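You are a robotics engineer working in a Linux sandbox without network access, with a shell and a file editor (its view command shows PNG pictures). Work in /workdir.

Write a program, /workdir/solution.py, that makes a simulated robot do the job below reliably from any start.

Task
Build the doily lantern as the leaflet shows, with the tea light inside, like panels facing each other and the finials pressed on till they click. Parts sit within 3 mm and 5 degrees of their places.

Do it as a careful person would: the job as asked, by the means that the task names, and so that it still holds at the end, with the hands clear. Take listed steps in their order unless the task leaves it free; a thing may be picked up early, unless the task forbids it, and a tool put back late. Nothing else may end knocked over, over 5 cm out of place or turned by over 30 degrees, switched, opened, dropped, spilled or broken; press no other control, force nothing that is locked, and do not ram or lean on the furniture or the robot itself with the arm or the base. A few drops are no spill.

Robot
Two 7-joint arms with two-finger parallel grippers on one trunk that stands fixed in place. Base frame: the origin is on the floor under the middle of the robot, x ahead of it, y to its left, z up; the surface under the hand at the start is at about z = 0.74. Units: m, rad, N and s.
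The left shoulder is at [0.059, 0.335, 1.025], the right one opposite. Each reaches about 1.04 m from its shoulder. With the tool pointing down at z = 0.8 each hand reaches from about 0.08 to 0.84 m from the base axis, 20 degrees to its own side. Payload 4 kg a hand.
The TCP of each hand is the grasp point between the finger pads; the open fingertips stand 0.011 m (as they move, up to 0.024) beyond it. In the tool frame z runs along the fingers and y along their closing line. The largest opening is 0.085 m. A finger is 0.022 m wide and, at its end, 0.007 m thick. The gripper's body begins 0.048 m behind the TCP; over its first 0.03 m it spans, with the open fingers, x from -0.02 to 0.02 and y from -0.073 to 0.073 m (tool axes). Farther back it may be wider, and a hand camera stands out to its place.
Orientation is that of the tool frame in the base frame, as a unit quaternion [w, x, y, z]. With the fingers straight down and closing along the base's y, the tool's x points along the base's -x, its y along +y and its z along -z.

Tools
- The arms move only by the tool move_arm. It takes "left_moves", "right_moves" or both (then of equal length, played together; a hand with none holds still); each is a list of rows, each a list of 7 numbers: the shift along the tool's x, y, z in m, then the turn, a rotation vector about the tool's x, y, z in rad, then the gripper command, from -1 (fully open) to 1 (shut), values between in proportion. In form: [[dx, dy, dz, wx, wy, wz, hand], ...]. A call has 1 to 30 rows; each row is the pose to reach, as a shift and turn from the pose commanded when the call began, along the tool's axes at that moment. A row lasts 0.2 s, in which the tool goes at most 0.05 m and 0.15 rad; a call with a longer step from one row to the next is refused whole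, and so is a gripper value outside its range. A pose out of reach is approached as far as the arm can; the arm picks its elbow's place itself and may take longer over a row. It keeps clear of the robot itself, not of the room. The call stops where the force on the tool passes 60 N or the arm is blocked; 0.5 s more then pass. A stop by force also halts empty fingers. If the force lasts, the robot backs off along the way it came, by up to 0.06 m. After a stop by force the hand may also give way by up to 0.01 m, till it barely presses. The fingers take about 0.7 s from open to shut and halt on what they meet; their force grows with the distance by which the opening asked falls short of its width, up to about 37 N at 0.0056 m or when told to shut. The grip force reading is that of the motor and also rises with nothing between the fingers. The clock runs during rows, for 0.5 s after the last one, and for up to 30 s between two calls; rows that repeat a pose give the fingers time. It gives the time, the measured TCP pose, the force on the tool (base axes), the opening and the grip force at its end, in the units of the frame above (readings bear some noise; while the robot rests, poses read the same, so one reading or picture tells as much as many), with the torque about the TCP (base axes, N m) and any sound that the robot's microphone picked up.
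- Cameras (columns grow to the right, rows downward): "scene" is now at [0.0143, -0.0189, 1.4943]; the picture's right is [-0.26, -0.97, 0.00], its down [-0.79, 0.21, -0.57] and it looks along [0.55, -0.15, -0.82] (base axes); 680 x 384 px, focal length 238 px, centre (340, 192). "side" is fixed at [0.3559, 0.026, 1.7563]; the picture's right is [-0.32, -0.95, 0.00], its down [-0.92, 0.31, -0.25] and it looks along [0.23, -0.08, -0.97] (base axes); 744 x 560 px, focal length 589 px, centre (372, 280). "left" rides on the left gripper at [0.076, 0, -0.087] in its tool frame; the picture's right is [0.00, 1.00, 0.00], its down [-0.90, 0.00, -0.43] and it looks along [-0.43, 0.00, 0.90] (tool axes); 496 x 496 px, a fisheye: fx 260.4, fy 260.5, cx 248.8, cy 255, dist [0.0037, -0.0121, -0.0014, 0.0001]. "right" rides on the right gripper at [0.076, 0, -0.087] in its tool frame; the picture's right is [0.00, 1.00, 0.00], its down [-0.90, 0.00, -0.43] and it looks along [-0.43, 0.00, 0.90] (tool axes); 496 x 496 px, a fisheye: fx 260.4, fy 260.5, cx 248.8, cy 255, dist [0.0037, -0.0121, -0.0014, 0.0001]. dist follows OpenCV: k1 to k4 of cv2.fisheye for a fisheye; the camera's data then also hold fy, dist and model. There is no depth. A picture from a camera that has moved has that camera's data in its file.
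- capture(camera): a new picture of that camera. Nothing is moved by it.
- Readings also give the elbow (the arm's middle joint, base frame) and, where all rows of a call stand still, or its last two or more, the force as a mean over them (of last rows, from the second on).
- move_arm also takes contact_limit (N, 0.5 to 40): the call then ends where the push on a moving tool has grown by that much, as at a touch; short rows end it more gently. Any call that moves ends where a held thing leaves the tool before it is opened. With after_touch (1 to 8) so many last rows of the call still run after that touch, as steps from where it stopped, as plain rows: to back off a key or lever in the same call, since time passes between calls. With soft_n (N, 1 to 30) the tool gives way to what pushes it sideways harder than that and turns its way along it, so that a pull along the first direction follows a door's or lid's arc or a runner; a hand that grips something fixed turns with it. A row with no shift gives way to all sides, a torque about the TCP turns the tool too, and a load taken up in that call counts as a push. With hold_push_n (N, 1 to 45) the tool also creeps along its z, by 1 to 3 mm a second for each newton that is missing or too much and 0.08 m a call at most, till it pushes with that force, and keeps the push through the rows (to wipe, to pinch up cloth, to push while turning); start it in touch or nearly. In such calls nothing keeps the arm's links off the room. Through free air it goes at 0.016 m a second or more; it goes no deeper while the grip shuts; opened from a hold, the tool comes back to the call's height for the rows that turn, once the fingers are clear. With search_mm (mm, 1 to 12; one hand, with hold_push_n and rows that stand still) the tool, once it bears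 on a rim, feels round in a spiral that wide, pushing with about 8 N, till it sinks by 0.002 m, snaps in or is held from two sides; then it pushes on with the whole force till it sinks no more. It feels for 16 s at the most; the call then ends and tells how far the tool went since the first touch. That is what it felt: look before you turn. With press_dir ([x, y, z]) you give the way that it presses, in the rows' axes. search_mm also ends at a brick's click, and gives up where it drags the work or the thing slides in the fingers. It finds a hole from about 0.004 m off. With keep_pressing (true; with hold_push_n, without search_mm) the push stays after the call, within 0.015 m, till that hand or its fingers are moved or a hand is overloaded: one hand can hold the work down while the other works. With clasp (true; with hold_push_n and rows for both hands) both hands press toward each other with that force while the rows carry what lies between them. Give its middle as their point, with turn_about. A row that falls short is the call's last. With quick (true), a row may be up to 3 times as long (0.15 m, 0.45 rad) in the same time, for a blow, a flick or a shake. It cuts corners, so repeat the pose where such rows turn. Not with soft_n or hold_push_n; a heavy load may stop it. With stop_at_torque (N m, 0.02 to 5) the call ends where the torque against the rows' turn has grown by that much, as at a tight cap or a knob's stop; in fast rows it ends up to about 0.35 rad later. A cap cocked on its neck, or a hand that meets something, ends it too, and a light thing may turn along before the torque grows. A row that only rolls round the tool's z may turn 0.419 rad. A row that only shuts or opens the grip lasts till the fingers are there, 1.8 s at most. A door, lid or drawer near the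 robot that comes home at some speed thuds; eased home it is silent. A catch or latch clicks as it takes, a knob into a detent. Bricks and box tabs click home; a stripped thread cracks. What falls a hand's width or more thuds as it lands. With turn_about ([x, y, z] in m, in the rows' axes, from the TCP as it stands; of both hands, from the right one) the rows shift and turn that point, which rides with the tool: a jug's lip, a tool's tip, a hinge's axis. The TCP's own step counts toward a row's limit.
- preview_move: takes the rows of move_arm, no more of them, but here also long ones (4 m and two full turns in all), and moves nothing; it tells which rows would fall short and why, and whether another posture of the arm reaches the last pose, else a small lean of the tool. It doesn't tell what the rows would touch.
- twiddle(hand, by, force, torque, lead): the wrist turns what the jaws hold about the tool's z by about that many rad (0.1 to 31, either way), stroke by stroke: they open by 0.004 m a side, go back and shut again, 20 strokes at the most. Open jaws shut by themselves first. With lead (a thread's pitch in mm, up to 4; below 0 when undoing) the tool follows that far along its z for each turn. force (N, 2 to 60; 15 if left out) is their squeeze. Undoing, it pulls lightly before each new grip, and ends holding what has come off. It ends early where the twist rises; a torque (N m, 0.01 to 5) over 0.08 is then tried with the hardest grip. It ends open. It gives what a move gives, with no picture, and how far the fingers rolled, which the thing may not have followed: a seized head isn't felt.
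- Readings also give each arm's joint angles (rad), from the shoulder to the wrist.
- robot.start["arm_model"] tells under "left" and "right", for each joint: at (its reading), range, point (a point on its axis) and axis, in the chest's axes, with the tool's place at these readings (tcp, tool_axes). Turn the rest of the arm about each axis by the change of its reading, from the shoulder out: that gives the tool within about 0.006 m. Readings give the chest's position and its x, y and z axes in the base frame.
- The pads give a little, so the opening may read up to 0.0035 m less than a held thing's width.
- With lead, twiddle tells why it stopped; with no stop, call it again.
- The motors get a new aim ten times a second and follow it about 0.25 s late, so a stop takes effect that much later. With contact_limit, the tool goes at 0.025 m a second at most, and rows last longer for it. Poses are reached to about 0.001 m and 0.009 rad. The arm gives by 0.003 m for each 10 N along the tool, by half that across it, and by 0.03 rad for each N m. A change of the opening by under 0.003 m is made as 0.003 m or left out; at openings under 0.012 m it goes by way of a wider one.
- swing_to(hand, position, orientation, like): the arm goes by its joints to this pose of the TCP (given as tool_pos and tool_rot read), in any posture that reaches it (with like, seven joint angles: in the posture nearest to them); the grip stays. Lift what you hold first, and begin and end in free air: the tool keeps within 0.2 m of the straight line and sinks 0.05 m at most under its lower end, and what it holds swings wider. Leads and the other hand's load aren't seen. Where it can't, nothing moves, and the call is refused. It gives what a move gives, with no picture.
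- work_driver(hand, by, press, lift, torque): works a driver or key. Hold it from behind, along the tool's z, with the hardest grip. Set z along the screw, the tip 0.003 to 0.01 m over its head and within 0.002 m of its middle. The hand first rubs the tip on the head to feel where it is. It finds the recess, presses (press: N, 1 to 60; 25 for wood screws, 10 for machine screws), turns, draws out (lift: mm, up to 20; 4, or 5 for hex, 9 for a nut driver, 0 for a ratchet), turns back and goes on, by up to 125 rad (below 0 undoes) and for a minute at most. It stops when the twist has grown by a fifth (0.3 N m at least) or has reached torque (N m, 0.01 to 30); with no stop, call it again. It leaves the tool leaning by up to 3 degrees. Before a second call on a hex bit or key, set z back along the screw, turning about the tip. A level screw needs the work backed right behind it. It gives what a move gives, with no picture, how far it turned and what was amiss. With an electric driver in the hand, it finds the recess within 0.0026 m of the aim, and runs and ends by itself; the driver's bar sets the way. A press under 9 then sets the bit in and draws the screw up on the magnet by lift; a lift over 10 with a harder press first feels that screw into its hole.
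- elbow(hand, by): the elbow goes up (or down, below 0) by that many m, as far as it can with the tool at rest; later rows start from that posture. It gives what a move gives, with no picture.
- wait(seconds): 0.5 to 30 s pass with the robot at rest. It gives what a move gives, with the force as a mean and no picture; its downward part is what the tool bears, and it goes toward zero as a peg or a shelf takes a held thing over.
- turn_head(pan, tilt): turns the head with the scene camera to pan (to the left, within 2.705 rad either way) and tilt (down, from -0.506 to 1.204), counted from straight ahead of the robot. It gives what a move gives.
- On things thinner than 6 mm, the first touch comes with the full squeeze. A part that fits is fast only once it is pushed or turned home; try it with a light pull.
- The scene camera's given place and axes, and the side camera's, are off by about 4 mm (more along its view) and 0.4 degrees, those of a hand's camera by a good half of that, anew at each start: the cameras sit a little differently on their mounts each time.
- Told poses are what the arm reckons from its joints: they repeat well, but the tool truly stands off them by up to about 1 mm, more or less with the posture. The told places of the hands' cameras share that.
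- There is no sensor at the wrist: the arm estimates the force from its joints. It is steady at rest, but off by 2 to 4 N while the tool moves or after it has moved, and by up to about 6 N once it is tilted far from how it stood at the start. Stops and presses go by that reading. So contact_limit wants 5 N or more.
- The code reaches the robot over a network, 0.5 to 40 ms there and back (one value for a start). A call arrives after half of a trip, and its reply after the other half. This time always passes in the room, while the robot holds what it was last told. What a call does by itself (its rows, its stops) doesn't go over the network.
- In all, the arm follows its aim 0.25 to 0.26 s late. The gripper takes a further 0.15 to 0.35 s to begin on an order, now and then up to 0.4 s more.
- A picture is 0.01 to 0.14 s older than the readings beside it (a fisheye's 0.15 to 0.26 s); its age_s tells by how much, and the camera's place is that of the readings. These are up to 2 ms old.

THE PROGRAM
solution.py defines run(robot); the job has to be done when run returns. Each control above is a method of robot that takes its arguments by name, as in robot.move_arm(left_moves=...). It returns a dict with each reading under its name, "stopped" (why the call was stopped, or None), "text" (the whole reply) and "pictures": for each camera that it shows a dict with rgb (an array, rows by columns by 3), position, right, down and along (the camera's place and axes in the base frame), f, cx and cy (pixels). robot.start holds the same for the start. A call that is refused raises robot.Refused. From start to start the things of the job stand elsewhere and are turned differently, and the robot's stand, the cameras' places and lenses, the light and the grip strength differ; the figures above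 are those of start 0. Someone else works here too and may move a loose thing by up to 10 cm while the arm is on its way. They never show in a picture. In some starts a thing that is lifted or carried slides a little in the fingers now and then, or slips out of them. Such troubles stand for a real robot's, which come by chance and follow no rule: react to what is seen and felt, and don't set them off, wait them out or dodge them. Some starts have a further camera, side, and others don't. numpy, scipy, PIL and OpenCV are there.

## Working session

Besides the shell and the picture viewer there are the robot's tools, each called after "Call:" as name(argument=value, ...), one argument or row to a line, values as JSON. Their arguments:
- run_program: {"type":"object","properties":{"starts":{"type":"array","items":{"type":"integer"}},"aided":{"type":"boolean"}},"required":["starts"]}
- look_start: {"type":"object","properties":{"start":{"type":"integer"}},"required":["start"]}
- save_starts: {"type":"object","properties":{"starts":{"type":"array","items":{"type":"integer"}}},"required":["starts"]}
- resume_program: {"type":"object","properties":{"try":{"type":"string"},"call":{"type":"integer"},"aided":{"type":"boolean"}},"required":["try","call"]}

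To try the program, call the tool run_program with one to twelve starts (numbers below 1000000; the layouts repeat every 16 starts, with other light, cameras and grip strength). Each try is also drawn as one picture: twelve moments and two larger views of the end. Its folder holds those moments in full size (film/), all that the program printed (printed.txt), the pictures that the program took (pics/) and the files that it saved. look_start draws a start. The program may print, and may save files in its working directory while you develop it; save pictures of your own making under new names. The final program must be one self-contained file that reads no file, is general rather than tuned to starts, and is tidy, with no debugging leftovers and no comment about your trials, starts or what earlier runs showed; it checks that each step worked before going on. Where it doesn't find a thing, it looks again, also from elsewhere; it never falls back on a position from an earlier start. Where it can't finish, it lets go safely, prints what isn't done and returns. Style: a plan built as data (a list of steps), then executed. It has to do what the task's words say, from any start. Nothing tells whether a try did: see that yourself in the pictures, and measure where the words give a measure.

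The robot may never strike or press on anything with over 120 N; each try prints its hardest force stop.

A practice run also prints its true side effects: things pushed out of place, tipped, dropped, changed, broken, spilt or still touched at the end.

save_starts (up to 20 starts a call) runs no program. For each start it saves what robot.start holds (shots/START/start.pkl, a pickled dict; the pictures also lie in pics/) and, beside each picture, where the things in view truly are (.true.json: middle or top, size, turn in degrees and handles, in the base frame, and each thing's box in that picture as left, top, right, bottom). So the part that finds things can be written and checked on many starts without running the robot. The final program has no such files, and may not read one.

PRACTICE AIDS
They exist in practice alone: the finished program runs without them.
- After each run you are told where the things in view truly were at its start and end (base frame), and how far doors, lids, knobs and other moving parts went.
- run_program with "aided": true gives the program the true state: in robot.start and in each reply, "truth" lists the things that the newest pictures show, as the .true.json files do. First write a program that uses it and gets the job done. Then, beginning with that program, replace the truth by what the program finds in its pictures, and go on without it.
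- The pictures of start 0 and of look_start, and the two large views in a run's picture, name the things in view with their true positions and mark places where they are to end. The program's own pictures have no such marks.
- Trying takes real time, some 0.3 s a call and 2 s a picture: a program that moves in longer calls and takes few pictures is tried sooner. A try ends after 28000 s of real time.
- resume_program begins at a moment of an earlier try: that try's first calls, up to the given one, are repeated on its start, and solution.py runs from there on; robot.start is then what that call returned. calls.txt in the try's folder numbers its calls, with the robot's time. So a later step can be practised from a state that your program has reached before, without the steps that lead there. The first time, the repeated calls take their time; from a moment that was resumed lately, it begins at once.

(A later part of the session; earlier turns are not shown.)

```bash
cd /workdir; cat dev/p8_build.py
```

```text
# ---------------------------------------------------------------- taking parts and putting them in

class Seat(Body):
    """A place for a part, which waits at the height hover above it and slides in from the height entry."""

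    def __init__(self, name, local, parent=None, entry=0.0, hover=.035, turns=None):
        super().__init__(name, SHAPES[name], local, parent)
        self.entry, self.hover, self.turns = entry, hover, turns or SYMMETRY[name]


SEATS = {'tea light': (pose((0, 0, DECK)), .0074, .04), 'post': (pose((-PITCH, -PITCH, .008)), .020, .045),
         **dict.fromkeys(PANELS, (pose((0, -PITCH, DECK)), .110, .15)), 'roof': (pose((0, 0, .138)), .0193, .045),
         'finial': (pose((-PITCH, -PITCH, .145)), .0123, .035)}
MOUTHS = {'tea light': circle(.023, .001), 'post': border(.011, .011, .002), 'roof': border(.05, .05, .011),
          **dict.fromkeys(PANELS, grid((-.039, .039), 0, (.003, .015))),
          'finial': grid(0, 0, (-.002, .002, .006, .024))}
PECKS = [np.zeros(2)] * 2 + [np.array([np.cos(2.4 * k), np.sin(2.4 * k)]) * 0.4 * MM * np.sqrt(k) for k in range(1, 23)]
MEETING_PLACES = [(x, y, z) for z in (.9, 1.0) for x, y in ((.55, 0), (.5, -.15), (.5, .15), (.65, -.1), (.42, 0))]
BACK = pose(-EZ * .05)
MARGINS = np.array([(-.004, -.004, -.02), (.004, .004, 0)])
FINGER_LEANS = ([tool_axes(0, tilt * DEG) for tilt in (0, 25, -25, -40, 40)]
                + [DOWN @ turn(EX, tilt * DEG) for tilt in (45, -45)])


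def room_around(shape, T, body):
    """The distance on the table between a shape at T and a body."""
    frame = flat_pose(*T[:2, 3], 0, heading(T[:, np.abs(T[2, :3]).argmin()]))
    corners = apply(inv(frame) @ T, shape.corners)
    outline = np.array([[corners.min(0) - EZ, corners.max(0) + EZ]])
    return box_distance(apply(inv(frame) @ body.T, body.shape.skin), outline)[0]


def grip_spread(body, slide=1.9, swing=2.6):
    """The spread of a held body, which can slide and swing between the pads but hardly across them."""
    return spread((slide, .4, slide), (.6, swing, .6), body.local)


def slips(body):
    """Poses to which a held part may have slid or swung between the pads."""
    tool = body.parent.T
    closing, pads = tool[:3, 1], apply(tool, EZ * .012)
    aside = unit(np.cross(closing, EZ))
    moves = [pose(-EZ * d) for d in (-.008, .006, .012, .018)] + [pose(aside * d) for d in (-.008, .008)]
    return [move @ body.T for move in moves + [about(pads, turn(closing, a * DEG)) for a in (-12, -6, 6, 12)]]


class Handler:
    """Takes parts and puts them into seats or on the table."""

    def __init__(self, scene):
        self.scene, self.rig, self.hands = scene, scene.rig, list(scene.rig.hands.values())
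        self.tried, self.vain_drags, self.random = [], [], np.random.default_rng(0)

    def way_to_take(self, hand, body, grip, space=None):
        """The way to a part, and the tool's pose on that part once it is held."""
        space = space or Space(self.scene, hand, [body], parked=True)
        way = reach(space, body.T, grip.local, grip.widths, grip.turns or SYMMETRY[body.name], RISE[body.name], above)
        return way, way.spin @ grip.local if way.q is not None and grip.turns else grip.local

    def way_to_put(self, hand, seat, grip, hold, space=None):
        return reach(space or Space(self.scene, hand, parked=True), seat.T, hold, grip.widths, seat.turns, seat.hover)

    def choose(self, bodies, seat, grips, limit=np.inf):
        """The best hand, part and grip for a seat, or only for picking up, or None. Tried ones count for less."""
        best, least = None, limit
        for hand in self.hands:
            spaces = {b: Space(self.scene, hand, [b], parked=True) for b in bodies}
            for grip in sorted(grips, key=lambda g: g.cost):
                cost = grip.cost + .4 * self.tried.count((hand, grip)) + .1 * [h for h, _ in self.tried].count(hand)
                if cost < least:
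                    way, hold, body = min((self.way_to_take(hand, b, grip, spaces[b]) + (b,) for b in bodies),
                                          key=lambda option: option[0].cost)
                    cost += way.cost
                    if cost < least and seat:
                        cost += self.way_to_put(hand, seat, grip, hold, spaces[body]).cost
                    if cost < least:
                        best, least = (hand, body, grip), cost
        log('choose', bodies and bodies[0].name, best and (best[0].name, grips.index(best[2])), round(least, 2))
        return best

    def take(self, hand, body, grip):
        """Goes over a part, measures it anew, grips it and lifts it clear."""
        scene, rise = self.scene, RISE[body.name]
        way, hold = self.way_to_take(hand, body, grip)
        self.tried.append((hand, grip))
        hand.open_to(grip.opening)
        travel(scene, hand, way.before, way.q)
        scene.confirm(self.rig.look(hand.name), body)
        tool, rack = body.T @ way.spin @ grip.local, body.parent
        if gap(tool, way.T)[1] > 12 * DEG:
            raise Trouble(f'the {body.name} lies another way round')
        hand.move(above(tool, rise - .005))
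        if grip.opening == OPEN and not hand.move(above(tool, .007), step=.005, contact_limit=8):
            hand.settle(above(tool, .007), tool[:3, 3])
            tool = above(hand.aim, -.007)
        if hand.move(tool, step=.005, contact_limit=8) and hand.T[2, 3] > tool[2, 3] + .002:
            hand.move(above(tool, rise))
            raise Astray(body.lineage()[-1], 'was in the way of the fingers')
        if grip.opening == OPEN:
            hand.move(above(tool, -.005), step=.001, contact_limit=5)
            log('  table', show(inv(tool) @ hand.T), hand.force)
        if not self.shut(hand, grip):
            hand.move(above(tool, rise))
            raise Astray(body.lineage()[-1], 'was missed by the grip')
        if rack:
            body.slot = Seat(body.name, levelled(body.local), rack, rack.shape.corners[:, 2].max() - RACK_FLOOR, rise)
        body.origin, body.seat = body.slot if rack else Seat(body.name, at_rest(body.shape, body.T)), None
        hand.load, body.parent, body.local = body, hand, inv(hold)
        if rack:
            self.draw_out(hand, body.slot)
        else:
            hand.move(raised(tool, .02), step=.005)
        hand.move(raised(hand.aim, rise - .02), step=.015)
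        for _ in range(6):
            if Space(scene, hand).box_gaps(body.T, body.shape.boxes).min() < .004:
                hand.rise(.025)

    def shut(self, hand, grip):
        """Closes the fingers for a grip; opens them again unless they meet the width expected."""
        least, most = (.072, .0835) if grip.opening == OPEN else (max(grip.width - .0035, .0012), grip.width + .0015)
        hand.open_to(max(grip.width - .006, 0))
        hand.stay(2)
        hand.grip, hand.held_width = grip, hand.width
        if least < hand.width < most and hand.width > max(grip.width - .005, 0):
            return True
        hand.open_to(grip.opening)
        return False

    def meeting(self, giver, grip, hold):
        """The way to a place in the air where the other hand can get to hold on the load, both hands forming a V."""
        scene, body, own, best = self.scene, giver.load, inv(giver.load.local), Reach()
        apart = box_distance(apply(inv(hold) @ own, hand_skin(round(giver.width, 2))), hand_boxes(grip.opening)).min()
        if apart < .007:
            return best
        down, across = unit(own[:3, 2] + hold[:3, 2]), unit(own[:3, 2] - hold[:3, 2])
        level = pose(R=np.diag([giver.side, -giver.side, -1]) @ [np.cross(across, down), across, down])
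        spaces = [Space(scene, hand, parked=True) for hand in (giver, giver.other)]
        for place, yaw, pitch, roll in itertools.product(MEETING_PLACES, (0, 30, -30), (0, -30), (0, 20, -20)):
            cost = 200 * max(.015 - apart, 0) + 3 * (place[2] - .9) + (abs(yaw) + abs(pitch) + abs(roll)) / 200
            T = (pose(place) @ turn(EZ, yaw * DEG) @ turn(EY, pitch * DEG) @ turn(EX, roll * DEG) @ level
                 @ pose(-body.shape.middle))
            if cost < best.cost and spaces[0].box_gaps(T, body.shape.boxes).min() > .025:
                effort, q = spaces[0].posture([T @ own @ BACK, T @ own], giver.grip.widths, .008)
                if cost + effort < best.cost:
                    elbow = giver.kinematics.forward(q[None])[0][0, 3]
                    space = Space(scene, giver.other, [body], beside=(T @ own, elbow))
                    cost += effort + space.posture([T @ hold @ BACK, T @ hold], grip.widths, .004)[0]
                    if cost < best.cost:
                        best = Reach(cost, T @ own, None, T @ own @ BACK, q)
        return best

    def hand_over(self, giver, seat):
        """Passes the load to the other hand, in a grip with which that can bring it to the seat."""
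        scene, body, taker, options = self.scene, giver.load, giver.other, []
        grips = [(g.cost + self.way_to_put(taker, seat, g, g.local).cost, g) for g in GRIPS[body.name]]
        for cost, grip in sorted(grips, key=first):
            for hold in [spin @ grip.local for spin in grip.turns or SYMMETRY[body.name]]:
                if cost < min([np.inf] + [option[0] - .5 for option in options]):
                    way = self.meeting(giver, grip, hold)
                    options.append((cost + way.cost, way, grip, hold))
        cost, way, grip, hold = min(options + [(np.inf, None, None, None)], key=first)
        if cost == np.inf:
            raise Trouble(f'the {body.name} cannot be passed to the other hand')
        log('meeting', taker.name, GRIPS[body.name].index(grip), round(cost, 2), way.T[:3, 3], len(options))
        taker.open_to(grip.opening)
        travel(scene, giver, way.before, way.q)
        giver.move(way.T, step=.02)
        tool = body.T @ hold
        q = Space(scene, taker, [body]).posture([tool @ BACK, tool], grip.widths)[1]
        if q is None or not try_routes(scene, taker, tool @ BACK, q):
            raise Trouble(f'the {taker.name} hand cannot get to the {body.name}')
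        views, held = self.rig.look(taker.name, giver.name), body.local
        skewed = [body.T @ turn(EZ, a * DEG) for a in (0, -20, -10, 10, 20)]
        scene.best_fit(views, body, skewed + slips(body), spread(3, 4))
        found = share(fit(views, {body: spread(2, 3), views[1]: spread(1.2, .2)}, scene.bodies, bands=(3, 2)), body)
        log('  in hand %.2f' % found, show(inv(held) @ body.local), groove_turn(views, body, scene.bodies) if body.name == 'post' else '')
        if found < .4:
            body.local = held
            raise Trouble(f'the {body.name} is not held as it should be')
        tool = body.T @ hold
        taker.move(tool @ BACK)
        blocked = taker.move(tool, step=.005, contact_limit=8) and gap(taker.T, tool)[0] > .003
        if blocked or not self.shut(taker, grip):
            taker.move(tool @ BACK)
            raise Trouble(f'the {taker.name} hand missed the {body.name}')
        giver.load, taker.load, body.parent, body.local = None, body, taker, inv(hold)
        giver.open_to(giver.grip.opening)
        giver.move(giver.aim @ BACK, step=.008, contact_limit=10)

    def pulls(self, body):
        """Costs and level shifts that would take a part to a freer place without running it into anything."""
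        def jam(shift):
            skin = apply(shifted(T, shift), shape.skin)
            return min(box_distance(apply(inv(b.T), skin), b.shape.boxes + MARGINS).min()
                       for b in self.scene.bodies + self.scene.screens if body not in b.lineage())

        T, shape, others = body.T, body.shape, self.loose(but=body)
        deepest = min(jam(np.zeros(3)), 0) - .002
        nearest = min(others, key=lambda other: room_around(shape, T, other))
        for spin, length in itertools.product(spins(16), (.05, .09, .13)):
            d = (levelled(nearest.T) @ spin)[:3, 0] * length
            if all(jam(s * d) > deepest for s in (.1, .25, .5, .75, 1)):
                room = min([.06] + [room_around(shape, shifted(T, d), other) for other in others])
                remote = norm((body.middle + d)[:2] - (.52, -.1))
                yield 10 * remote ** 2 - 10 * room + 2 * length + .15 * self.random.random(), d

    def way_to_drag(self, body):
        """The hand, its way to the part, the pose at which it ends, whether it works from on top, and where."""
        spaces = [Space(self.scene, hand, [body], parked=True) for hand in self.hands]
        touches = [(cost + extra + sum(norm(point + pull / 3 - vain) < .015 for vain in self.vain_drags),
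                    pull, point, on_top)
                   for cost, pull in self.pulls(body) for extra, point, on_top in touch_points(body, pull)]
        options = [(cost + lean(R @ DOWN) + .01 * k, pull, turn(EZ, heading(pull)) @ spin @ R, point, on_top)
                   for cost, pull, point, on_top in touches
                   for k, spin in enumerate(spins(8)) for R in FINGER_LEANS]
        best, least = None, np.inf
        for cost, pull, R, point, on_top in sorted(options, key=first):
            if cost + .6 > least:
                break
            tool = fingertip(point, R)
            start, end = tool if on_top else behind(tool, body, pull), shifted(tool, pull)
            if start is None or any(spaces[0].box_gaps(T, hand_boxes(0)).min() < -.002 for T in (start, end)):
                continue
            for space in spaces:
                effort, q = space.posture([raised(start, .04), end, blend(start, end, .5), start], [0], -.002 * on_top)
                if cost + effort < least:
                    least = cost + effort
                    best = space.hand, Reach(least, start, None, raised(start, .04), q), end, on_top, point + pull / 3
        if not best:
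            raise Trouble(f'the {body.name} cannot be reached')
        return best

    def drag(self, body):
        """Brings a part that cannot be gripped to a freer place with the tip of a shut hand."""
        hand, way, end, on_top, spot = self.way_to_drag(body)
        pull, start = (end - way.T)[:3, 3], body.middle
        log('drag', hand.name, pull, on_top, show(way.T), way.cost)
        hand.open_to(0)
        travel(self.scene, hand, way.before, way.q)
        hand.move(raised(way.T, .006), step=.005, contact_limit=8)
        if on_top:
            hand.move(raised(way.T, -.012), step=.002, contact_limit=6)
            hand.move(hand.aim, hand.aim, hand.aim, shifted(hand.aim, pull), step=.005, hold_push_n=7,
                      press_dir=[float(v) for v in -hand.aim[2, :3]])
        else:
            hand.move(raised(way.T, -.004 if body.name in PANELS else 0), step=.001, contact_limit=5)
            log('  down', show(inv(way.T) @ hand.T), hand.force)
            hand.move(raised(hand.aim, .0007), shifted(hand.aim, pull + EZ * .0007), step=.003, contact_limit=8)
        log('  dragged', (hand.T - way.T)[:3, 3], hand.force)
        body.put(shifted(body.T, (hand.T - way.T)[:3, 3] * (1, 1, 0)))
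        hand.rise(.06)
        self.scene.refind(body)
        if norm(body.middle - start) < .015:
            self.vain_drags.append(spot)

    def loose(self, but):
        return [b for b in self.scene.bodies if b.parent is None and b is not but]

    def draw_out(self, hand, slot):
        """Lifts the load out of its slot, leaning it a little inward so that it cannot wedge and lift the rack."""
        body, rack, pivot = hand.load, slot.parent, apply(slot.T, EZ * slot.entry / 2)
        inward = unit((rack.T[:3, 3] - pivot) * (1, 1, 0))
        for angle in (1.2, -.5, 2.5):
            axis = (hand.aim @ body.local)[:3, 2]
            start = about(pivot, rotation(np.cross(axis, EZ + inward * angle * DEG))) @ hand.aim
            hand.move(start, raised(start, .02), step=.003)
            if self.scene.stayed(self.rig.look(hand.name), rack, pivot, .02):
                return
            hand.move(start, step=.002, contact_limit=8)
        self.let_go(hand, slot.T, rack)
        raise Astray(rack, f'came along with a {body.name}')

    def let_go(self, hand, T, parent=None):
        body, hand.load = hand.load, None
        hand.open_to(hand.grip.opening)
        body.put(T, parent)
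        hand.rise(RISE[body.name])

    def put(self, hand, seat):
        """Carries the load to a seat and leaves it there."""
        body = hand.load
        way = self.way_to_put(hand, seat, hand.grip, inv(body.local))
        if way.q is None:
            raise Trouble(f'the {body.name} cannot be brought to its place')
        body.seat = seat
        travel(self.scene, hand, way.before, way.q)
        if seat.parent:
            self.insert(hand, seat, way.spin)
        else:
            self.lay(hand, seat.T @ way.spin)

    def lay(self, hand, T):
        body = hand.load
        tool = T @ inv(body.local)
        hand.move(raised(tool, .008), step=.005, contact_limit=10)
        hand.move(raised(tool, -.001), step=.002, contact_limit=8)
        self.let_go(hand, T)
        self.scene.confirm(self.rig.look(hand.name), body)

    def watch(self, hand, seat):
        """Brings the other hand's camera to where it sees the seat from aside; returns the cameras to use."""
        other, points = hand.other, apply(raised(seat.T, seat.entry), MOUTHS[seat.name])
        space = Space(self.scene, other, sinking=seat.hover)
        own = unit(np.cross(hand.T[:3, 1], EZ))
        other.open_to(OPEN)
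        for _, _, T, q in self.scene.viewpoints(other, points, np.arange(0, 360, 20) * DEG, (.2, .25, .3), (20, 35, 50),
                                                space, lambda eye: 2 * (unit(eye - points.mean(0)) @ own) ** 2):
            if try_routes(self.scene, other, T, q):
                return hand.name, other.name
        log('no watcher')
        return hand.name,

    def measure(self, hand, carrier, cameras, thorough):
        """Measures the held part against the thing that it goes into, and what stands in that."""
        scene, body, riders = self.scene, hand.load, self.scene.riders(carrier)
        views, bands = self.rig.look(*cameras), (6, 4, 2.5, 2) if thorough else (4, 2.5, 2)
        posts = [b for b in riders if b.name == 'post' and carrier is scene.base]
        for post in posts:
            post.local = post.seat.local
        free = {body: grip_spread(body), carrier: spread((2, 2, .7), (.1, .1, 1))}
        free.update({v: spread(1.2, .2) for v in views[1:]})
        free.update({p: spread((.3, .3, .1), (.15, .15, .7)) for p in posts})
        held, stood, anchors = body.local, carrier.T, [b for b in riders if b not in posts]
        tally = fit(views, free, scene.bodies, anchors, bands)
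        if share(tally, carrier, *riders) < LEAST_SHARE:
            carrier.put(stood)
            body.local = held
            raise Astray(carrier, 'is not where it was')
        if thorough:
            unmoved = body.local
            slid = scene.best_fit(views, body, slips(body), grip_spread(body, 3.4, 3.6))
            log('  slips %.2f %.2f' % (share(tally, body), slid), show(inv(unmoved) @ body.local))
            if slid > share(tally, body) + (.12 if body.name == 'finial' else .04):
                tally = fit(views, free, scene.bodies, anchors, (2.5, 2))
            else:
                body.local = unmoved
        log('  measure', body.name, '%.2f' % share(tally, body), show(inv(held) @ body.local), '| %.2f' % share(tally, carrier, *riders), show(inv(stood) @ carrier.T))

    def mouth(self, seat):
        """The pose of a seat, moved along with the posts that flank or carry it."""
        posts = [p for p in self.scene.named('post') if p.parent is seat.parent is self.scene.base]
        tops = [(apply(p.T, EZ * POST_LENGTH), apply(p.seat.T, EZ * POST_LENGTH)) for p in posts]
        shifts = [true - ideal for true, ideal in tops if norm((ideal - seat.T[:3, 3])[:2]) < .07]
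        return shifted(seat.T, np.mean(shifts, 0) * (1, 1, 0)) if shifts and seat.name != 'post' else seat.T

    def insert(self, hand, seat, spin):
        """Lines the load up by sight, pecks round the mouth of the seat till it enters, and lowers it home."""
        def target(level):
            return raised(self.mouth(seat) @ spin @ inv(body.local), level)

        def height():
            return body.T[2, 3] - seat.T[2, 3]

        body, entry, entered = hand.load, seat.entry, 0
        cameras = self.watch(hand, seat)
        self.measure(hand, seat.parent, cameras, True)
        hand.move(target(seat.hover - .01))
        if hand.move(target(entry + .004), step=.004, contact_limit=8) and height() > entry + .005:
            body.put(raised(body.T, entry - height()), hand)
            hand.move(raised(hand.aim, .005), step=.005)
        for attempt, peck in enumerate(PECKS):
            if attempt % 3 == 0 or attempt == 1:
                self.measure(hand, seat.parent, cameras, attempt % 6 == 1)
            start = shifted(target(entry + .0025), seat.T[:3, :2] @ peck)
            hand.settle(start, apply(start @ body.local, np.zeros(3)))
            start = hand.aim
            hand.move(raised(start, -.008), step=.0015, contact_limit=6)
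            log('  peck', seat.name, attempt, show(inv(self.mouth(seat)) @ body.T @ inv(spin)), hand.force)
            if height() < entry - .003:
                for limit in (8, 12, 18):
                    left = height()
                    if left > (.006 if seat.name == 'finial' else .0018):
                        step = .004 if left > .01 else .002
                        hand.move(raised(hand.aim, -left - .002), step=step, contact_limit=limit)
                log('  lowered', seat.name, attempt, show(inv(seat.T) @ body.T @ inv(spin)), hand.force)
                entered += height() < min(entry - .006, .025)
                if height() < (.009 if seat.name == 'finial' else .003) or entered > 1:
                    break
            hand.move(raised(start, .0015), step=.005)
        else:
            hand.move(target(seat.hover), step=.01)
            raise Trouble(f'the {seat.name} would not go in')
        self.let_go(hand, seat.T @ spin, seat.parent)
        self.check_seated(body, self.rig.look(*cameras))

    def check_seated(self, body, views):
        scene, ideal = self.scene, body.local
        free = {body: spread((1, 1, 2), (1, 1, 2)), **{v: spread(1, .15) for v in views}}
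        others = [b for b in scene.riders(body.parent) if b is not body]
        found = share(fit(views, free, scene.bodies, [body.parent] + others, (4, 2.5, 2)), body)
        log('  placed', body.name, '%.2f' % found, show(inv(ideal) @ body.local), groove_turn(views, body, scene.bodies) if body.name == 'post' else '')
        off, body.local = gap(ideal, body.local)[0], ideal
        if body.name != 'finial' and (found < .45 or off > .003):
            raise Astray(body, 'does not sit in its place')

    def press(self, finial):
        """Presses a finial down with one fingertip of a shut hand until it clicks."""
        scene = self.scene
        hold = pose((0, 0, .022)) @ DOWN @ pose((0, .0035, -tip_length(0)))
        ways = [(reach(Space(scene, hand, [finial], parked=True), finial.T, hold, [0], spins(12), .035), hand)
                for hand in self.hands]
        way, hand = min(ways, key=lambda option: option[0].cost + 2 * norm(option[1].T[:3, 3] - finial.middle))
        if way.q is None:
            raise Trouble('a finial cannot be reached from above')
        hand.open_to(0)
        travel(scene, hand, way.before, way.q)
        for force in (22, 32, 45):
            hand.move(raised(way.T, .008), step=.005, contact_limit=8)
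            touched = hand.move(raised(way.T, -.005), step=.0015, contact_limit=6)
            log('  touch', show(inv(way.T) @ hand.T), hand.force)
            if touched:
                hand.stay(8, hold_push_n=force)
                log('  press', force, show(inv(way.T) @ hand.T), hand.force, self.rig.clicks)
            hand.move(raised(hand.aim, .008), step=.004)
            if self.rig.clicks or not touched:
                break
        hand.move(way.before, step=.01)
        if not self.rig.clicks:
            raise Astray(finial, 'did not click')
```

```bash
cd /workdir; cat dev/p9_plan.py dev/p7_grips.py
```

```text
# ---------------------------------------------------------------- the job

LANTERN = Shape(box(.064, .064, (0, .167), BROWN, edged=False), box(.011, .011, (.167, .186), BRASS, edged=False))
ROOM_AROUND = {'finial': (.045, .10), 'tea light': (.025, .04), 'roof': (.02, .05)}
TRIES = 8


class Builder(Handler):
    """The steps of the job. Each can be called again after it has run into trouble."""

    def __init__(self, robot):
        super().__init__(Scene(Rig(robot)))
        self.site, self.lost = None, []

    def site_cost(self, T):
        cost = norm((T[:2, 3] - (.49, -.06)) / (.07, .12)) ** 2 + (wrap(heading(T[:, 0]), np.pi / 2) / (25 * DEG)) ** 2
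        for body in self.loose(but=self.scene.base):
            room = room_around(LANTERN, T, body)
            least, wish = ROOM_AROUND.get(body.name, (.045, .08))
            cost += 1.5 * np.clip((wish - room) / (wish - least), 0, 1)
            if room < least:
                cost += {'finial': 1, 'tea light': 3, 'roof': 6}.get(body.name, 100)
        return cost

    def clear_places(self, body, T):
        """Poses on the table with room all round for a part that rests as it does at T, the nearest first."""
        others, lantern, places = self.loose(but=body), Body('lantern', LANTERN, self.site), []
        middle = apply(T, body.shape.middle)
        for x, y, _ in grid(np.arange(.36, .70, .02), np.arange(-.48, .12, .02), 0):
            place = shifted(T, (x - middle[0], y - middle[1], 0))
            room = min(room_around(body.shape, place, b) - .10 * (b is lantern) for b in others + [lantern])
            if room > .02:
                cost = .3 * norm(middle[:2] - (x, y)) + np.hypot(x - .5, (y + .2) / 2) - 5 * min(room, .055)
                places.append((cost, place))
        chosen = []
        for _, place in sorted(places, key=first):
            if all(gap(place, other)[0] > .05 for other in chosen):
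                chosen.append(place)
        return chosen[:4]

    def table_seats(self, body, T):
        """Seats on the table for a part that has lain at T. A post is stood up if possible, a panel never."""
        rest = at_rest(body.shape, T)
        attitudes = [(pose(np.r_[rest[:2, 3], TABLE]), spins(12))] if body.name == 'post' else []
        attitudes += [(rest, None)] if lean(rest) > 1 or body.name not in ('post', *PANELS) else []
        return [Seat(body.name, place, turns=turns) for T, turns in attitudes for place in self.clear_places(body, T)]

    def shift(self, body, seats):
        """Moves a part to the first of these seats that can be reached; says whether there was one."""
        for seat in seats:
            choice = self.choose([body], seat, GRIPS[body.name] + PICKING_GRIPS[body.name])
            if choice:
                self.take(*choice)
                self.put(choice[0], seat)
                return True
        return False

    def put_aside(self, hand):
        """Puts the load back where it came from, or else on the table."""
        body = hand.load
        for seat in [body.slot or body.origin, body.origin] + self.table_seats(body, body.origin.T):
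            if self.way_to_put(hand, seat, hand.grip, inv(body.local)).q is not None:
                return self.put(hand, seat)
        raise Trouble(f'the {body.name} cannot be put down')

    def cramped(self, body):
        """Whether a part lies in the lantern's way, or could hardly be taken once the lantern stands beside it."""
        room = room_around(LANTERN, self.site, body)
        if body.name != 'finial' or not ROOM_AROUND['finial'][0] < room < .12:
            return room < ROOM_AROUND[body.name][0]
        gone = [body, self.scene.base] + self.scene.named('roof', 'tea light')
        spaces = [Space(self.scene, hand, gone, parked=True, extra=[Body('lantern', LANTERN, self.site)])
                  for hand in self.hands]
        return all(self.way_to_take(space.hand, body, grip, space)[0].cost > 1.5
                   for space in spaces for grip in GRIPS['finial'][:6])

    # ---- the steps

    def survey(self):
        self.scene.survey()

    def choose_site(self):
        base = self.scene.base
        sites = [pose(p) for p in grid(np.arange(.41, .62, .015), np.arange(-.30, .08, .015), TABLE)]
        self.site = min([(self.site_cost(base.T) - 2, base.T)] + [(self.site_cost(T), T) for T in sites], key=first)[1]
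        log('site', show(base.T), self.site_cost(base.T), '->', show(self.site), self.site_cost(self.site))

    def make_room(self):
        for body in self.loose(but=self.scene.base):
            if body.name in ROOM_AROUND and self.cramped(body):
                self.shift(body, self.table_seats(body, body.T))

    def site_base(self):
        base = self.scene.base
        distance, angle = min((gap(base.T @ spin, self.site) for spin in SYMMETRY['base']), key=lambda g: g[1])
        if distance > .015 or angle > .1 or lean(base.T) > DEG:
            roomy = all(room_around(LANTERN, self.site, b) > .008 for b in self.loose(but=base))
            if not (roomy and self.shift(base, [Seat('base', self.site)])) and lean(base.T) > DEG:
                self.drag(base)
                raise Trouble('the base does not lie flat')
        base.local = self.site = flat_pose(*base.T[:2, 3], TABLE, wrap(heading(base.T[:, 0]), np.pi / 2))

    def install(self, name, quarter):
        """Fills one seat of the lantern; returns the part that sits in it."""
        base = self.scene.base
        local, entry, hover = SEATS[name]
        seat, parts = Seat(name, turn(EZ, quarter * np.pi / 2) @ local, base, entry, hover), self.scene.named(name)
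        for body in parts:
            if body.parent is base and gap(body.T, seat.T)[0] < .01:
                return body
        spare = [b for b in parts if b.parent is not base]
        fallen = [b for b in spare if b.parent is None and b.origin and (b.slot or not b.seat or b.seat.parent)]
        hand = next((hand for hand in self.hands if hand.load), None) or self.fetch(fallen or spare, seat)
        body, self.rig.clicks = hand.load, 0
        self.put(hand, seat)
        return body

    def fetch(self, parts, seat):
        """Gets one of the parts into a hand that can bring it to the seat; returns that hand.

        A part that lies awkwardly is passed from hand to hand, laid down elsewhere or dragged out first.
        """
        name, loose = seat.name, [b for b in parts if b.parent is None]
        passed = name != 'finial'
        for limit in (3, 4, np.inf, np.inf, np.inf):
            choice = self.choose(parts, seat, GRIPS[name], limit)
            if choice:
                self.take(*choice)
                return choice[0]
            choice = passed and loose and self.choose(loose, None, PICKING_GRIPS[name], limit)
            if choice:
                self.take(*choice)
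                self.hand_over(choice[0], seat)
                return choice[0].other
            if loose and (passed or not any(self.shift(b, self.table_seats(b, b.T)) for b in loose)) and limit > 3:
                self.drag(loose[0])
        raise Trouble(f'no {name} can be brought to its place')

    def cap(self, quarter):
        finial = self.install('finial', quarter)
        if not self.rig.clicks:
            self.press(finial)

    def finish(self):
        for hand in self.hands:
            hand.open_to(OPEN)
            park(self.scene, hand)

    def recover(self, trouble):
        """Finds again what went astray, and frees the hands unless their load can still be used."""
        if isinstance(trouble, Astray) and trouble.body not in self.lost:
            self.lost.append(trouble.body)
        for hand in self.hands:
            if hand.T[2, 3] < 1.0:
                hand.rise(.06)
        while self.lost:
            self.scene.refind(self.lost[0])
            self.lost.pop(0)
        for hand in self.hands:
            seat = hand.load and hand.load.seat
            if hand.load and not (isinstance(trouble, Astray) and seat and seat.parent is self.scene.base):
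                self.put_aside(hand)

    def give_up(self):
        """Puts down what is held, if need be right below the hand, and takes the hands away."""
        for hand in self.hands:
            with contextlib.suppress(Trouble):
                if hand.load:
                    self.put_aside(hand)
            with contextlib.suppress(Trouble):
                if hand.load:
                    hand.move(raised(hand.aim, TABLE - hand.aim[2, 3]), step=.005, contact_limit=6)
                    self.let_go(hand, hand.load.T)
        with contextlib.suppress(Trouble):
            self.finish()

    def perform(self, action, arguments):
        trouble, self.tried, self.vain_drags = None, [], []
        for _ in range(TRIES):
            try:
                if trouble:
                    self.recover(trouble)
                return action(self, *arguments)
            except Trouble as error:
                trouble = error.with_traceback(None)
                log('TROUBLE', trouble)
        raise trouble


PLAN = [('find the parts', Builder.survey),
        ('choose where to build', Builder.choose_site),
        ('make room for the base', Builder.make_room),
        ('set the base within reach', Builder.site_base),
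        ('make room round the base', Builder.make_room),
        ('put the tea light in the ring', Builder.install, 'tea light', 0),
        *[('stand a post in its socket', Builder.install, 'post', k) for k in (1, 2, 0, 3)],
        *[('slide in a pink panel', Builder.install, 'pink panel', k) for k in (1, 3)],
        *[('slide in a blue panel', Builder.install, 'blue panel', k) for k in (0, 2)],
        ('lay the roof on the pins', Builder.install, 'roof', 0),
        *[('press on a finial', Builder.cap, k) for k in (1, 2, 0, 3)],
        ('take the hands away', Builder.finish)]


def run(robot):
    builder = Builder(robot)
    for k, (_, action, *arguments) in enumerate(PLAN):
        log('==', _)
        try:
            builder.perform(action, arguments)
        except Exception as trouble:
            log('FAILED', __import__('traceback').format_exc())
            builder.give_up()
            print(f'Stopped, because {trouble}. Not done:', '; '.join(step[0] for step in PLAN[k:]))
            return
    print('The lantern is built.')
# ---------------------------------------------------------------- grips and the choice among them

class Grip:
    """Where the tool stands on a part: its fingertips reach depth past the origin of a frame on the part.

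    A grip on a round handle has turns about the part's axis at which it holds as well.
    """

    def __init__(self, frame, depth, width, opening, cost=0.0, turns=()):
        self.width, self.opening, self.widths, self.cost, self.turns = width, opening, (width, opening), cost, turns
        self.local = frame @ pose(EZ * (depth - tip_length(width)))


def on_axis(height, azimuth, tilt):
    return pose(EZ * height) @ tool_axes(azimuth * DEG, tilt * DEG)


def end_grip(tilt, lowest, width, opening, cost=0.0, turns=()):
    """A grip from above whose lowest pad corner is at a given height of the part."""
    aside = .006 * np.clip(tilt / 24, -1, 1)
    frame = on_axis(lowest + (PAD - abs(aside)) * abs(np.sin(tilt * DEG)), 0, tilt) @ pose(-EX * aside)
    return Grip(frame, 0, width, opening, cost + (tilt / 20) ** 2, turns)


def side_grips(azimuths, tilt, beyond, lowest, *sizes):
    """Slanting grips that can take a part as it lies, since the pads go only a little beyond its axis."""
    s, c = np.sin(tilt * DEG), np.cos(tilt * DEG)
    depth = (beyond - PAD * abs(c)) / s
    return [Grip(on_axis(lowest + depth * c + PAD * s, azimuth, sign * tilt), depth, *sizes)
            for azimuth in azimuths for sign in (1, -1)]


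def post_sides(tilt, lowest, cost):
    return side_grips((0, 90, 180, 270), tilt, .0065, lowest, .018, .034, cost)


def panel_faces(x, z, tilts, depth, cost):
    """Grips on a panel's faces, for which the fingers come over a point of its outline."""
    return [Grip(pose(EX * x) @ on_axis(z, azimuth, sign * tilt), depth, .003, .018, cost)
            for tilt in tilts for azimuth, sign in ((0, 1), (180, -1))]


def panel_edges(height, tilt, skew, cost):
    """Pinches across a panel's width, for which the fingertips reach only to the middle of its thickness."""
    s, c = np.sin(skew * DEG), np.cos(skew * DEG)
    depth = .041 * s - PAD / np.tan(tilt * DEG)
    return [Grip(on_axis(height, 90 + way * skew, sign * tilt), depth, .082 * c + .0032 * s, OPEN, cost)
            for sign in (1, -1) for way in ((1, -1) if skew else (1,))]


def finial_sides(tilt, lowest, cost):
    return side_grips([0], tilt, .0067, lowest, .0158, .032, cost)


GRIPS = {
    'base': [end_grip(tilt, DECK + .001, .0436, .062, turns=spins(24)) for tilt in (-24, -16, -8, 0, 8, 16, 24)],
    'tea light': [end_grip(tilt, .0085, .038, .056) for tilt in (-32, -24, -16, -8, 0, 8, 16, 24, 32)],
    'post': [Grip(on_axis(.1235, azimuth, tilt), depth, .018, .034, cost + ((tilt - 15) / 40) ** 2)
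             for azimuth in (0, 90, 180, 270) for tilt in (-52, -40, -25, -10, 5, 18, 30, 40, 52)
             for depth, cost in ((.022, 0), (.008, .6))],
    **dict.fromkeys(PANELS, [Grip(on_axis(PANEL_HEIGHT, 0, tilt), .022, .003, .018, ((tilt - 5) / 25) ** 2)
                             for tilt in (-30, -15, 0, 10, 20, 30)]),
    'roof': [end_grip(tilt, .029, .022, .040, turns=spins(24)) for tilt in (-36, -24, -12, 0, 12, 24, 36)],
    'finial': finial_sides(80, -.002, 0) + finial_sides(70, -.002, 0) + finial_sides(58, -.004, .2)
    + finial_sides(45, -.005, .4) + finial_sides(32, -.004, .2)
    + [end_grip(tilt, .002, .0158, .032, .3) for tilt in (-16, 0, 16)],
}
PANEL_PICKS = (panel_faces(-.041, .0545, (90, 65), .02, 0) + panel_faces(-.041, .095, (90, 115), .012, .3)
               + panel_faces(-.039, .107, (30, 45, 60), .02, .1) + panel_faces(-.028, .109, (0, -30), .012, .3)
               + panel_faces(0, .109, (0, 25), .009, .5)
               + [grip for z in (.04, .015, .06) for tilt, skew in ((90, 0), (70, 0), (50, 0), (90, 12), (90, 24))
                  for grip in panel_edges(z, tilt, skew, .6 + (90 - tilt) / 30 + skew / 20 + 8 * abs(z - .04))])
PICKING_GRIPS = {
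    'base': [],
    'tea light': [Grip(on_axis(.0075, 0, sign * tilt), .007, .038, .056, abs(tilt - 140) / 30)
                  for tilt in (95, 115, 135, 155) for sign in (1, -1)]
    + [Grip(pose(EZ * .0085) @ turn(EX, side * DEG) @ DOWN, -.006, .017, .034, .4) for side in (90, -90)],
    'roof': [Grip(pose((-.064, y, .0035)) @ turn(EX, side * DEG) @ tool_axes(0, (90 + tilt) * DEG), .02, .007, .026,
                  abs(tilt) / 60 + 8 * abs(y))
             for y in (0, -.035, .035) for tilt in (0, -30, 30) for side in (90, -90)],
    'post': [grip for tilt in (90, 65, 115, 40, 140) for lowest in (.045, .025, .004, .07)
             for grip in post_sides(tilt, lowest, abs(tilt - 90) / 80 + 8 * abs(lowest - .045))],
    **dict.fromkeys(PANELS, PANEL_PICKS),
    'finial': [grip for tilt in (90, 102, 115, 130, 145) for grip in finial_sides(tilt, -.003, (tilt - 90) / 100)]
    + finial_sides(64, .0005, .6)
    + [Grip(pose(EZ * .011) @ turn(EX, a * DEG) @ DOWN @ pose(EX * x), .004, .022, .038, .8)
       for a in (90, -90) for x in (-.005, .005)],
}
FLIPS = spins(2) + [about(EZ * PANEL_HEIGHT / 2, turn(axis, np.pi)) for axis in (EX, EY)]
SYMMETRY = {'base': spins(4), 'roof': spins(4), 'tea light': spins(24), 'finial': spins(24), 'post': spins(1),
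            **dict.fromkeys(PANELS, FLIPS)}
RISE = {'base': .03, 'tea light': .045, 'post': .055, 'roof': .035, 'finial': .035, **dict.fromkeys(PANELS, .04)}


class Reach:
    """A way for a hand to be at a part: the tool's pose, the part's turn, and the pose and posture before that."""

    def __init__(self, cost=np.inf, T=None, spin=None, before=None, q=None):
        self.cost, self.T, self.spin, self.before, self.q = cost, T, spin, before, q


def above(tool, height):
    """The pose from which the fingers come down square to their closing line."""
    return shifted(tool, unit(EZ - tool[2, 1] * tool[:3, 1]) * height)


def fingertip(point, R):
    """The pose of a shut hand, turned as R, whose lowest edge is at a point."""
    corners = apply(R, grid((-PAD, PAD), (-.0075, .0075), tip_length(0)))
    return pose(point - corners[corners[:, 2] < corners[:, 2].min() + SKIN].mean(0), R)


def touch_points(body, pull):
    """Costs and points at which a fingertip can draw a part along from on top, or push it from behind.

    Pushing suits what rolls, and what rests on another thing that would be drawn along with it.
    """
    T, shape, aside = body.T, body.shape, np.cross(EZ, unit(pull))
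    propped = body.middle[2] > apply(at_rest(shape, T), shape.middle)[2] + .004
    reluctance = 2 if body.name in ('finial', 'tea light') else .6 * propped
    for step in np.vstack([np.eye(3), -np.eye(3), np.zeros(3)]) * np.ptp(shape.corners, axis=0) * .3:
        over = apply(T, shape.middle + step) + EZ * .2
        top = over - EZ * min(cast([(shape, T)], over, -EZ[None])[0][0], 1)
        if top[2] > TABLE:
            off = top - body.middle
            cost = 10 * (top[2] - TABLE) + (25 if propped else 5) * norm(off) + 200 * (off @ aside) ** 2
            yield reluctance + cost, top, True
    foot = np.r_[body.middle[:2], max(apply(T, shape.corners)[:, 2].min(), TABLE)]
    foot[2] += .001 if body.name in PANELS else .003
    for offset in (0, .004, -.004, .008, -.008, .012, -.012):
        yield .6 * (reluctance == 0) + 30 * abs(offset), foot + aside * offset, False


def behind(tool, body, pull):
    """The pose from which a shut hand, going along a pull, pushes a part that it would overlap at tool; or None."""
    def apart(T):
        return box_distance(apply(inv(T) @ body.T, body.shape.skin), hand_boxes(0)).min()

    starts = (shifted(tool, -unit(pull) * back) for back in np.arange(.015, body.shape.radius + .05, .004))
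    return next((T for T in starts if apart(T) > .004), None) if apart(tool) < -.002 else None


def reach(space, T, hold, widths, turns, rise, approach=raised):
    """The best way to have a part at T, turned in one of the ways given, with the tool at hold on it."""
    best, slant = Reach(), .15 if len(turns) > 4 else .87
    if len(turns) > 4 and norm(T[2, :2]) > .1:
        turns = [turn(EZ, heading(T[2, :2])) @ spin for spin in turns]
    for spin in turns:
        tool = T @ spin @ hold
        if tool[2, 2] < 0.1 and abs(tool[2, 1]) < slant:
            cost, q = space.posture([approach(tool, rise), tool], widths)
            if cost < best.cost:
                best = Reach(cost, tool, spin, approach(tool, rise), q)
    return best
```

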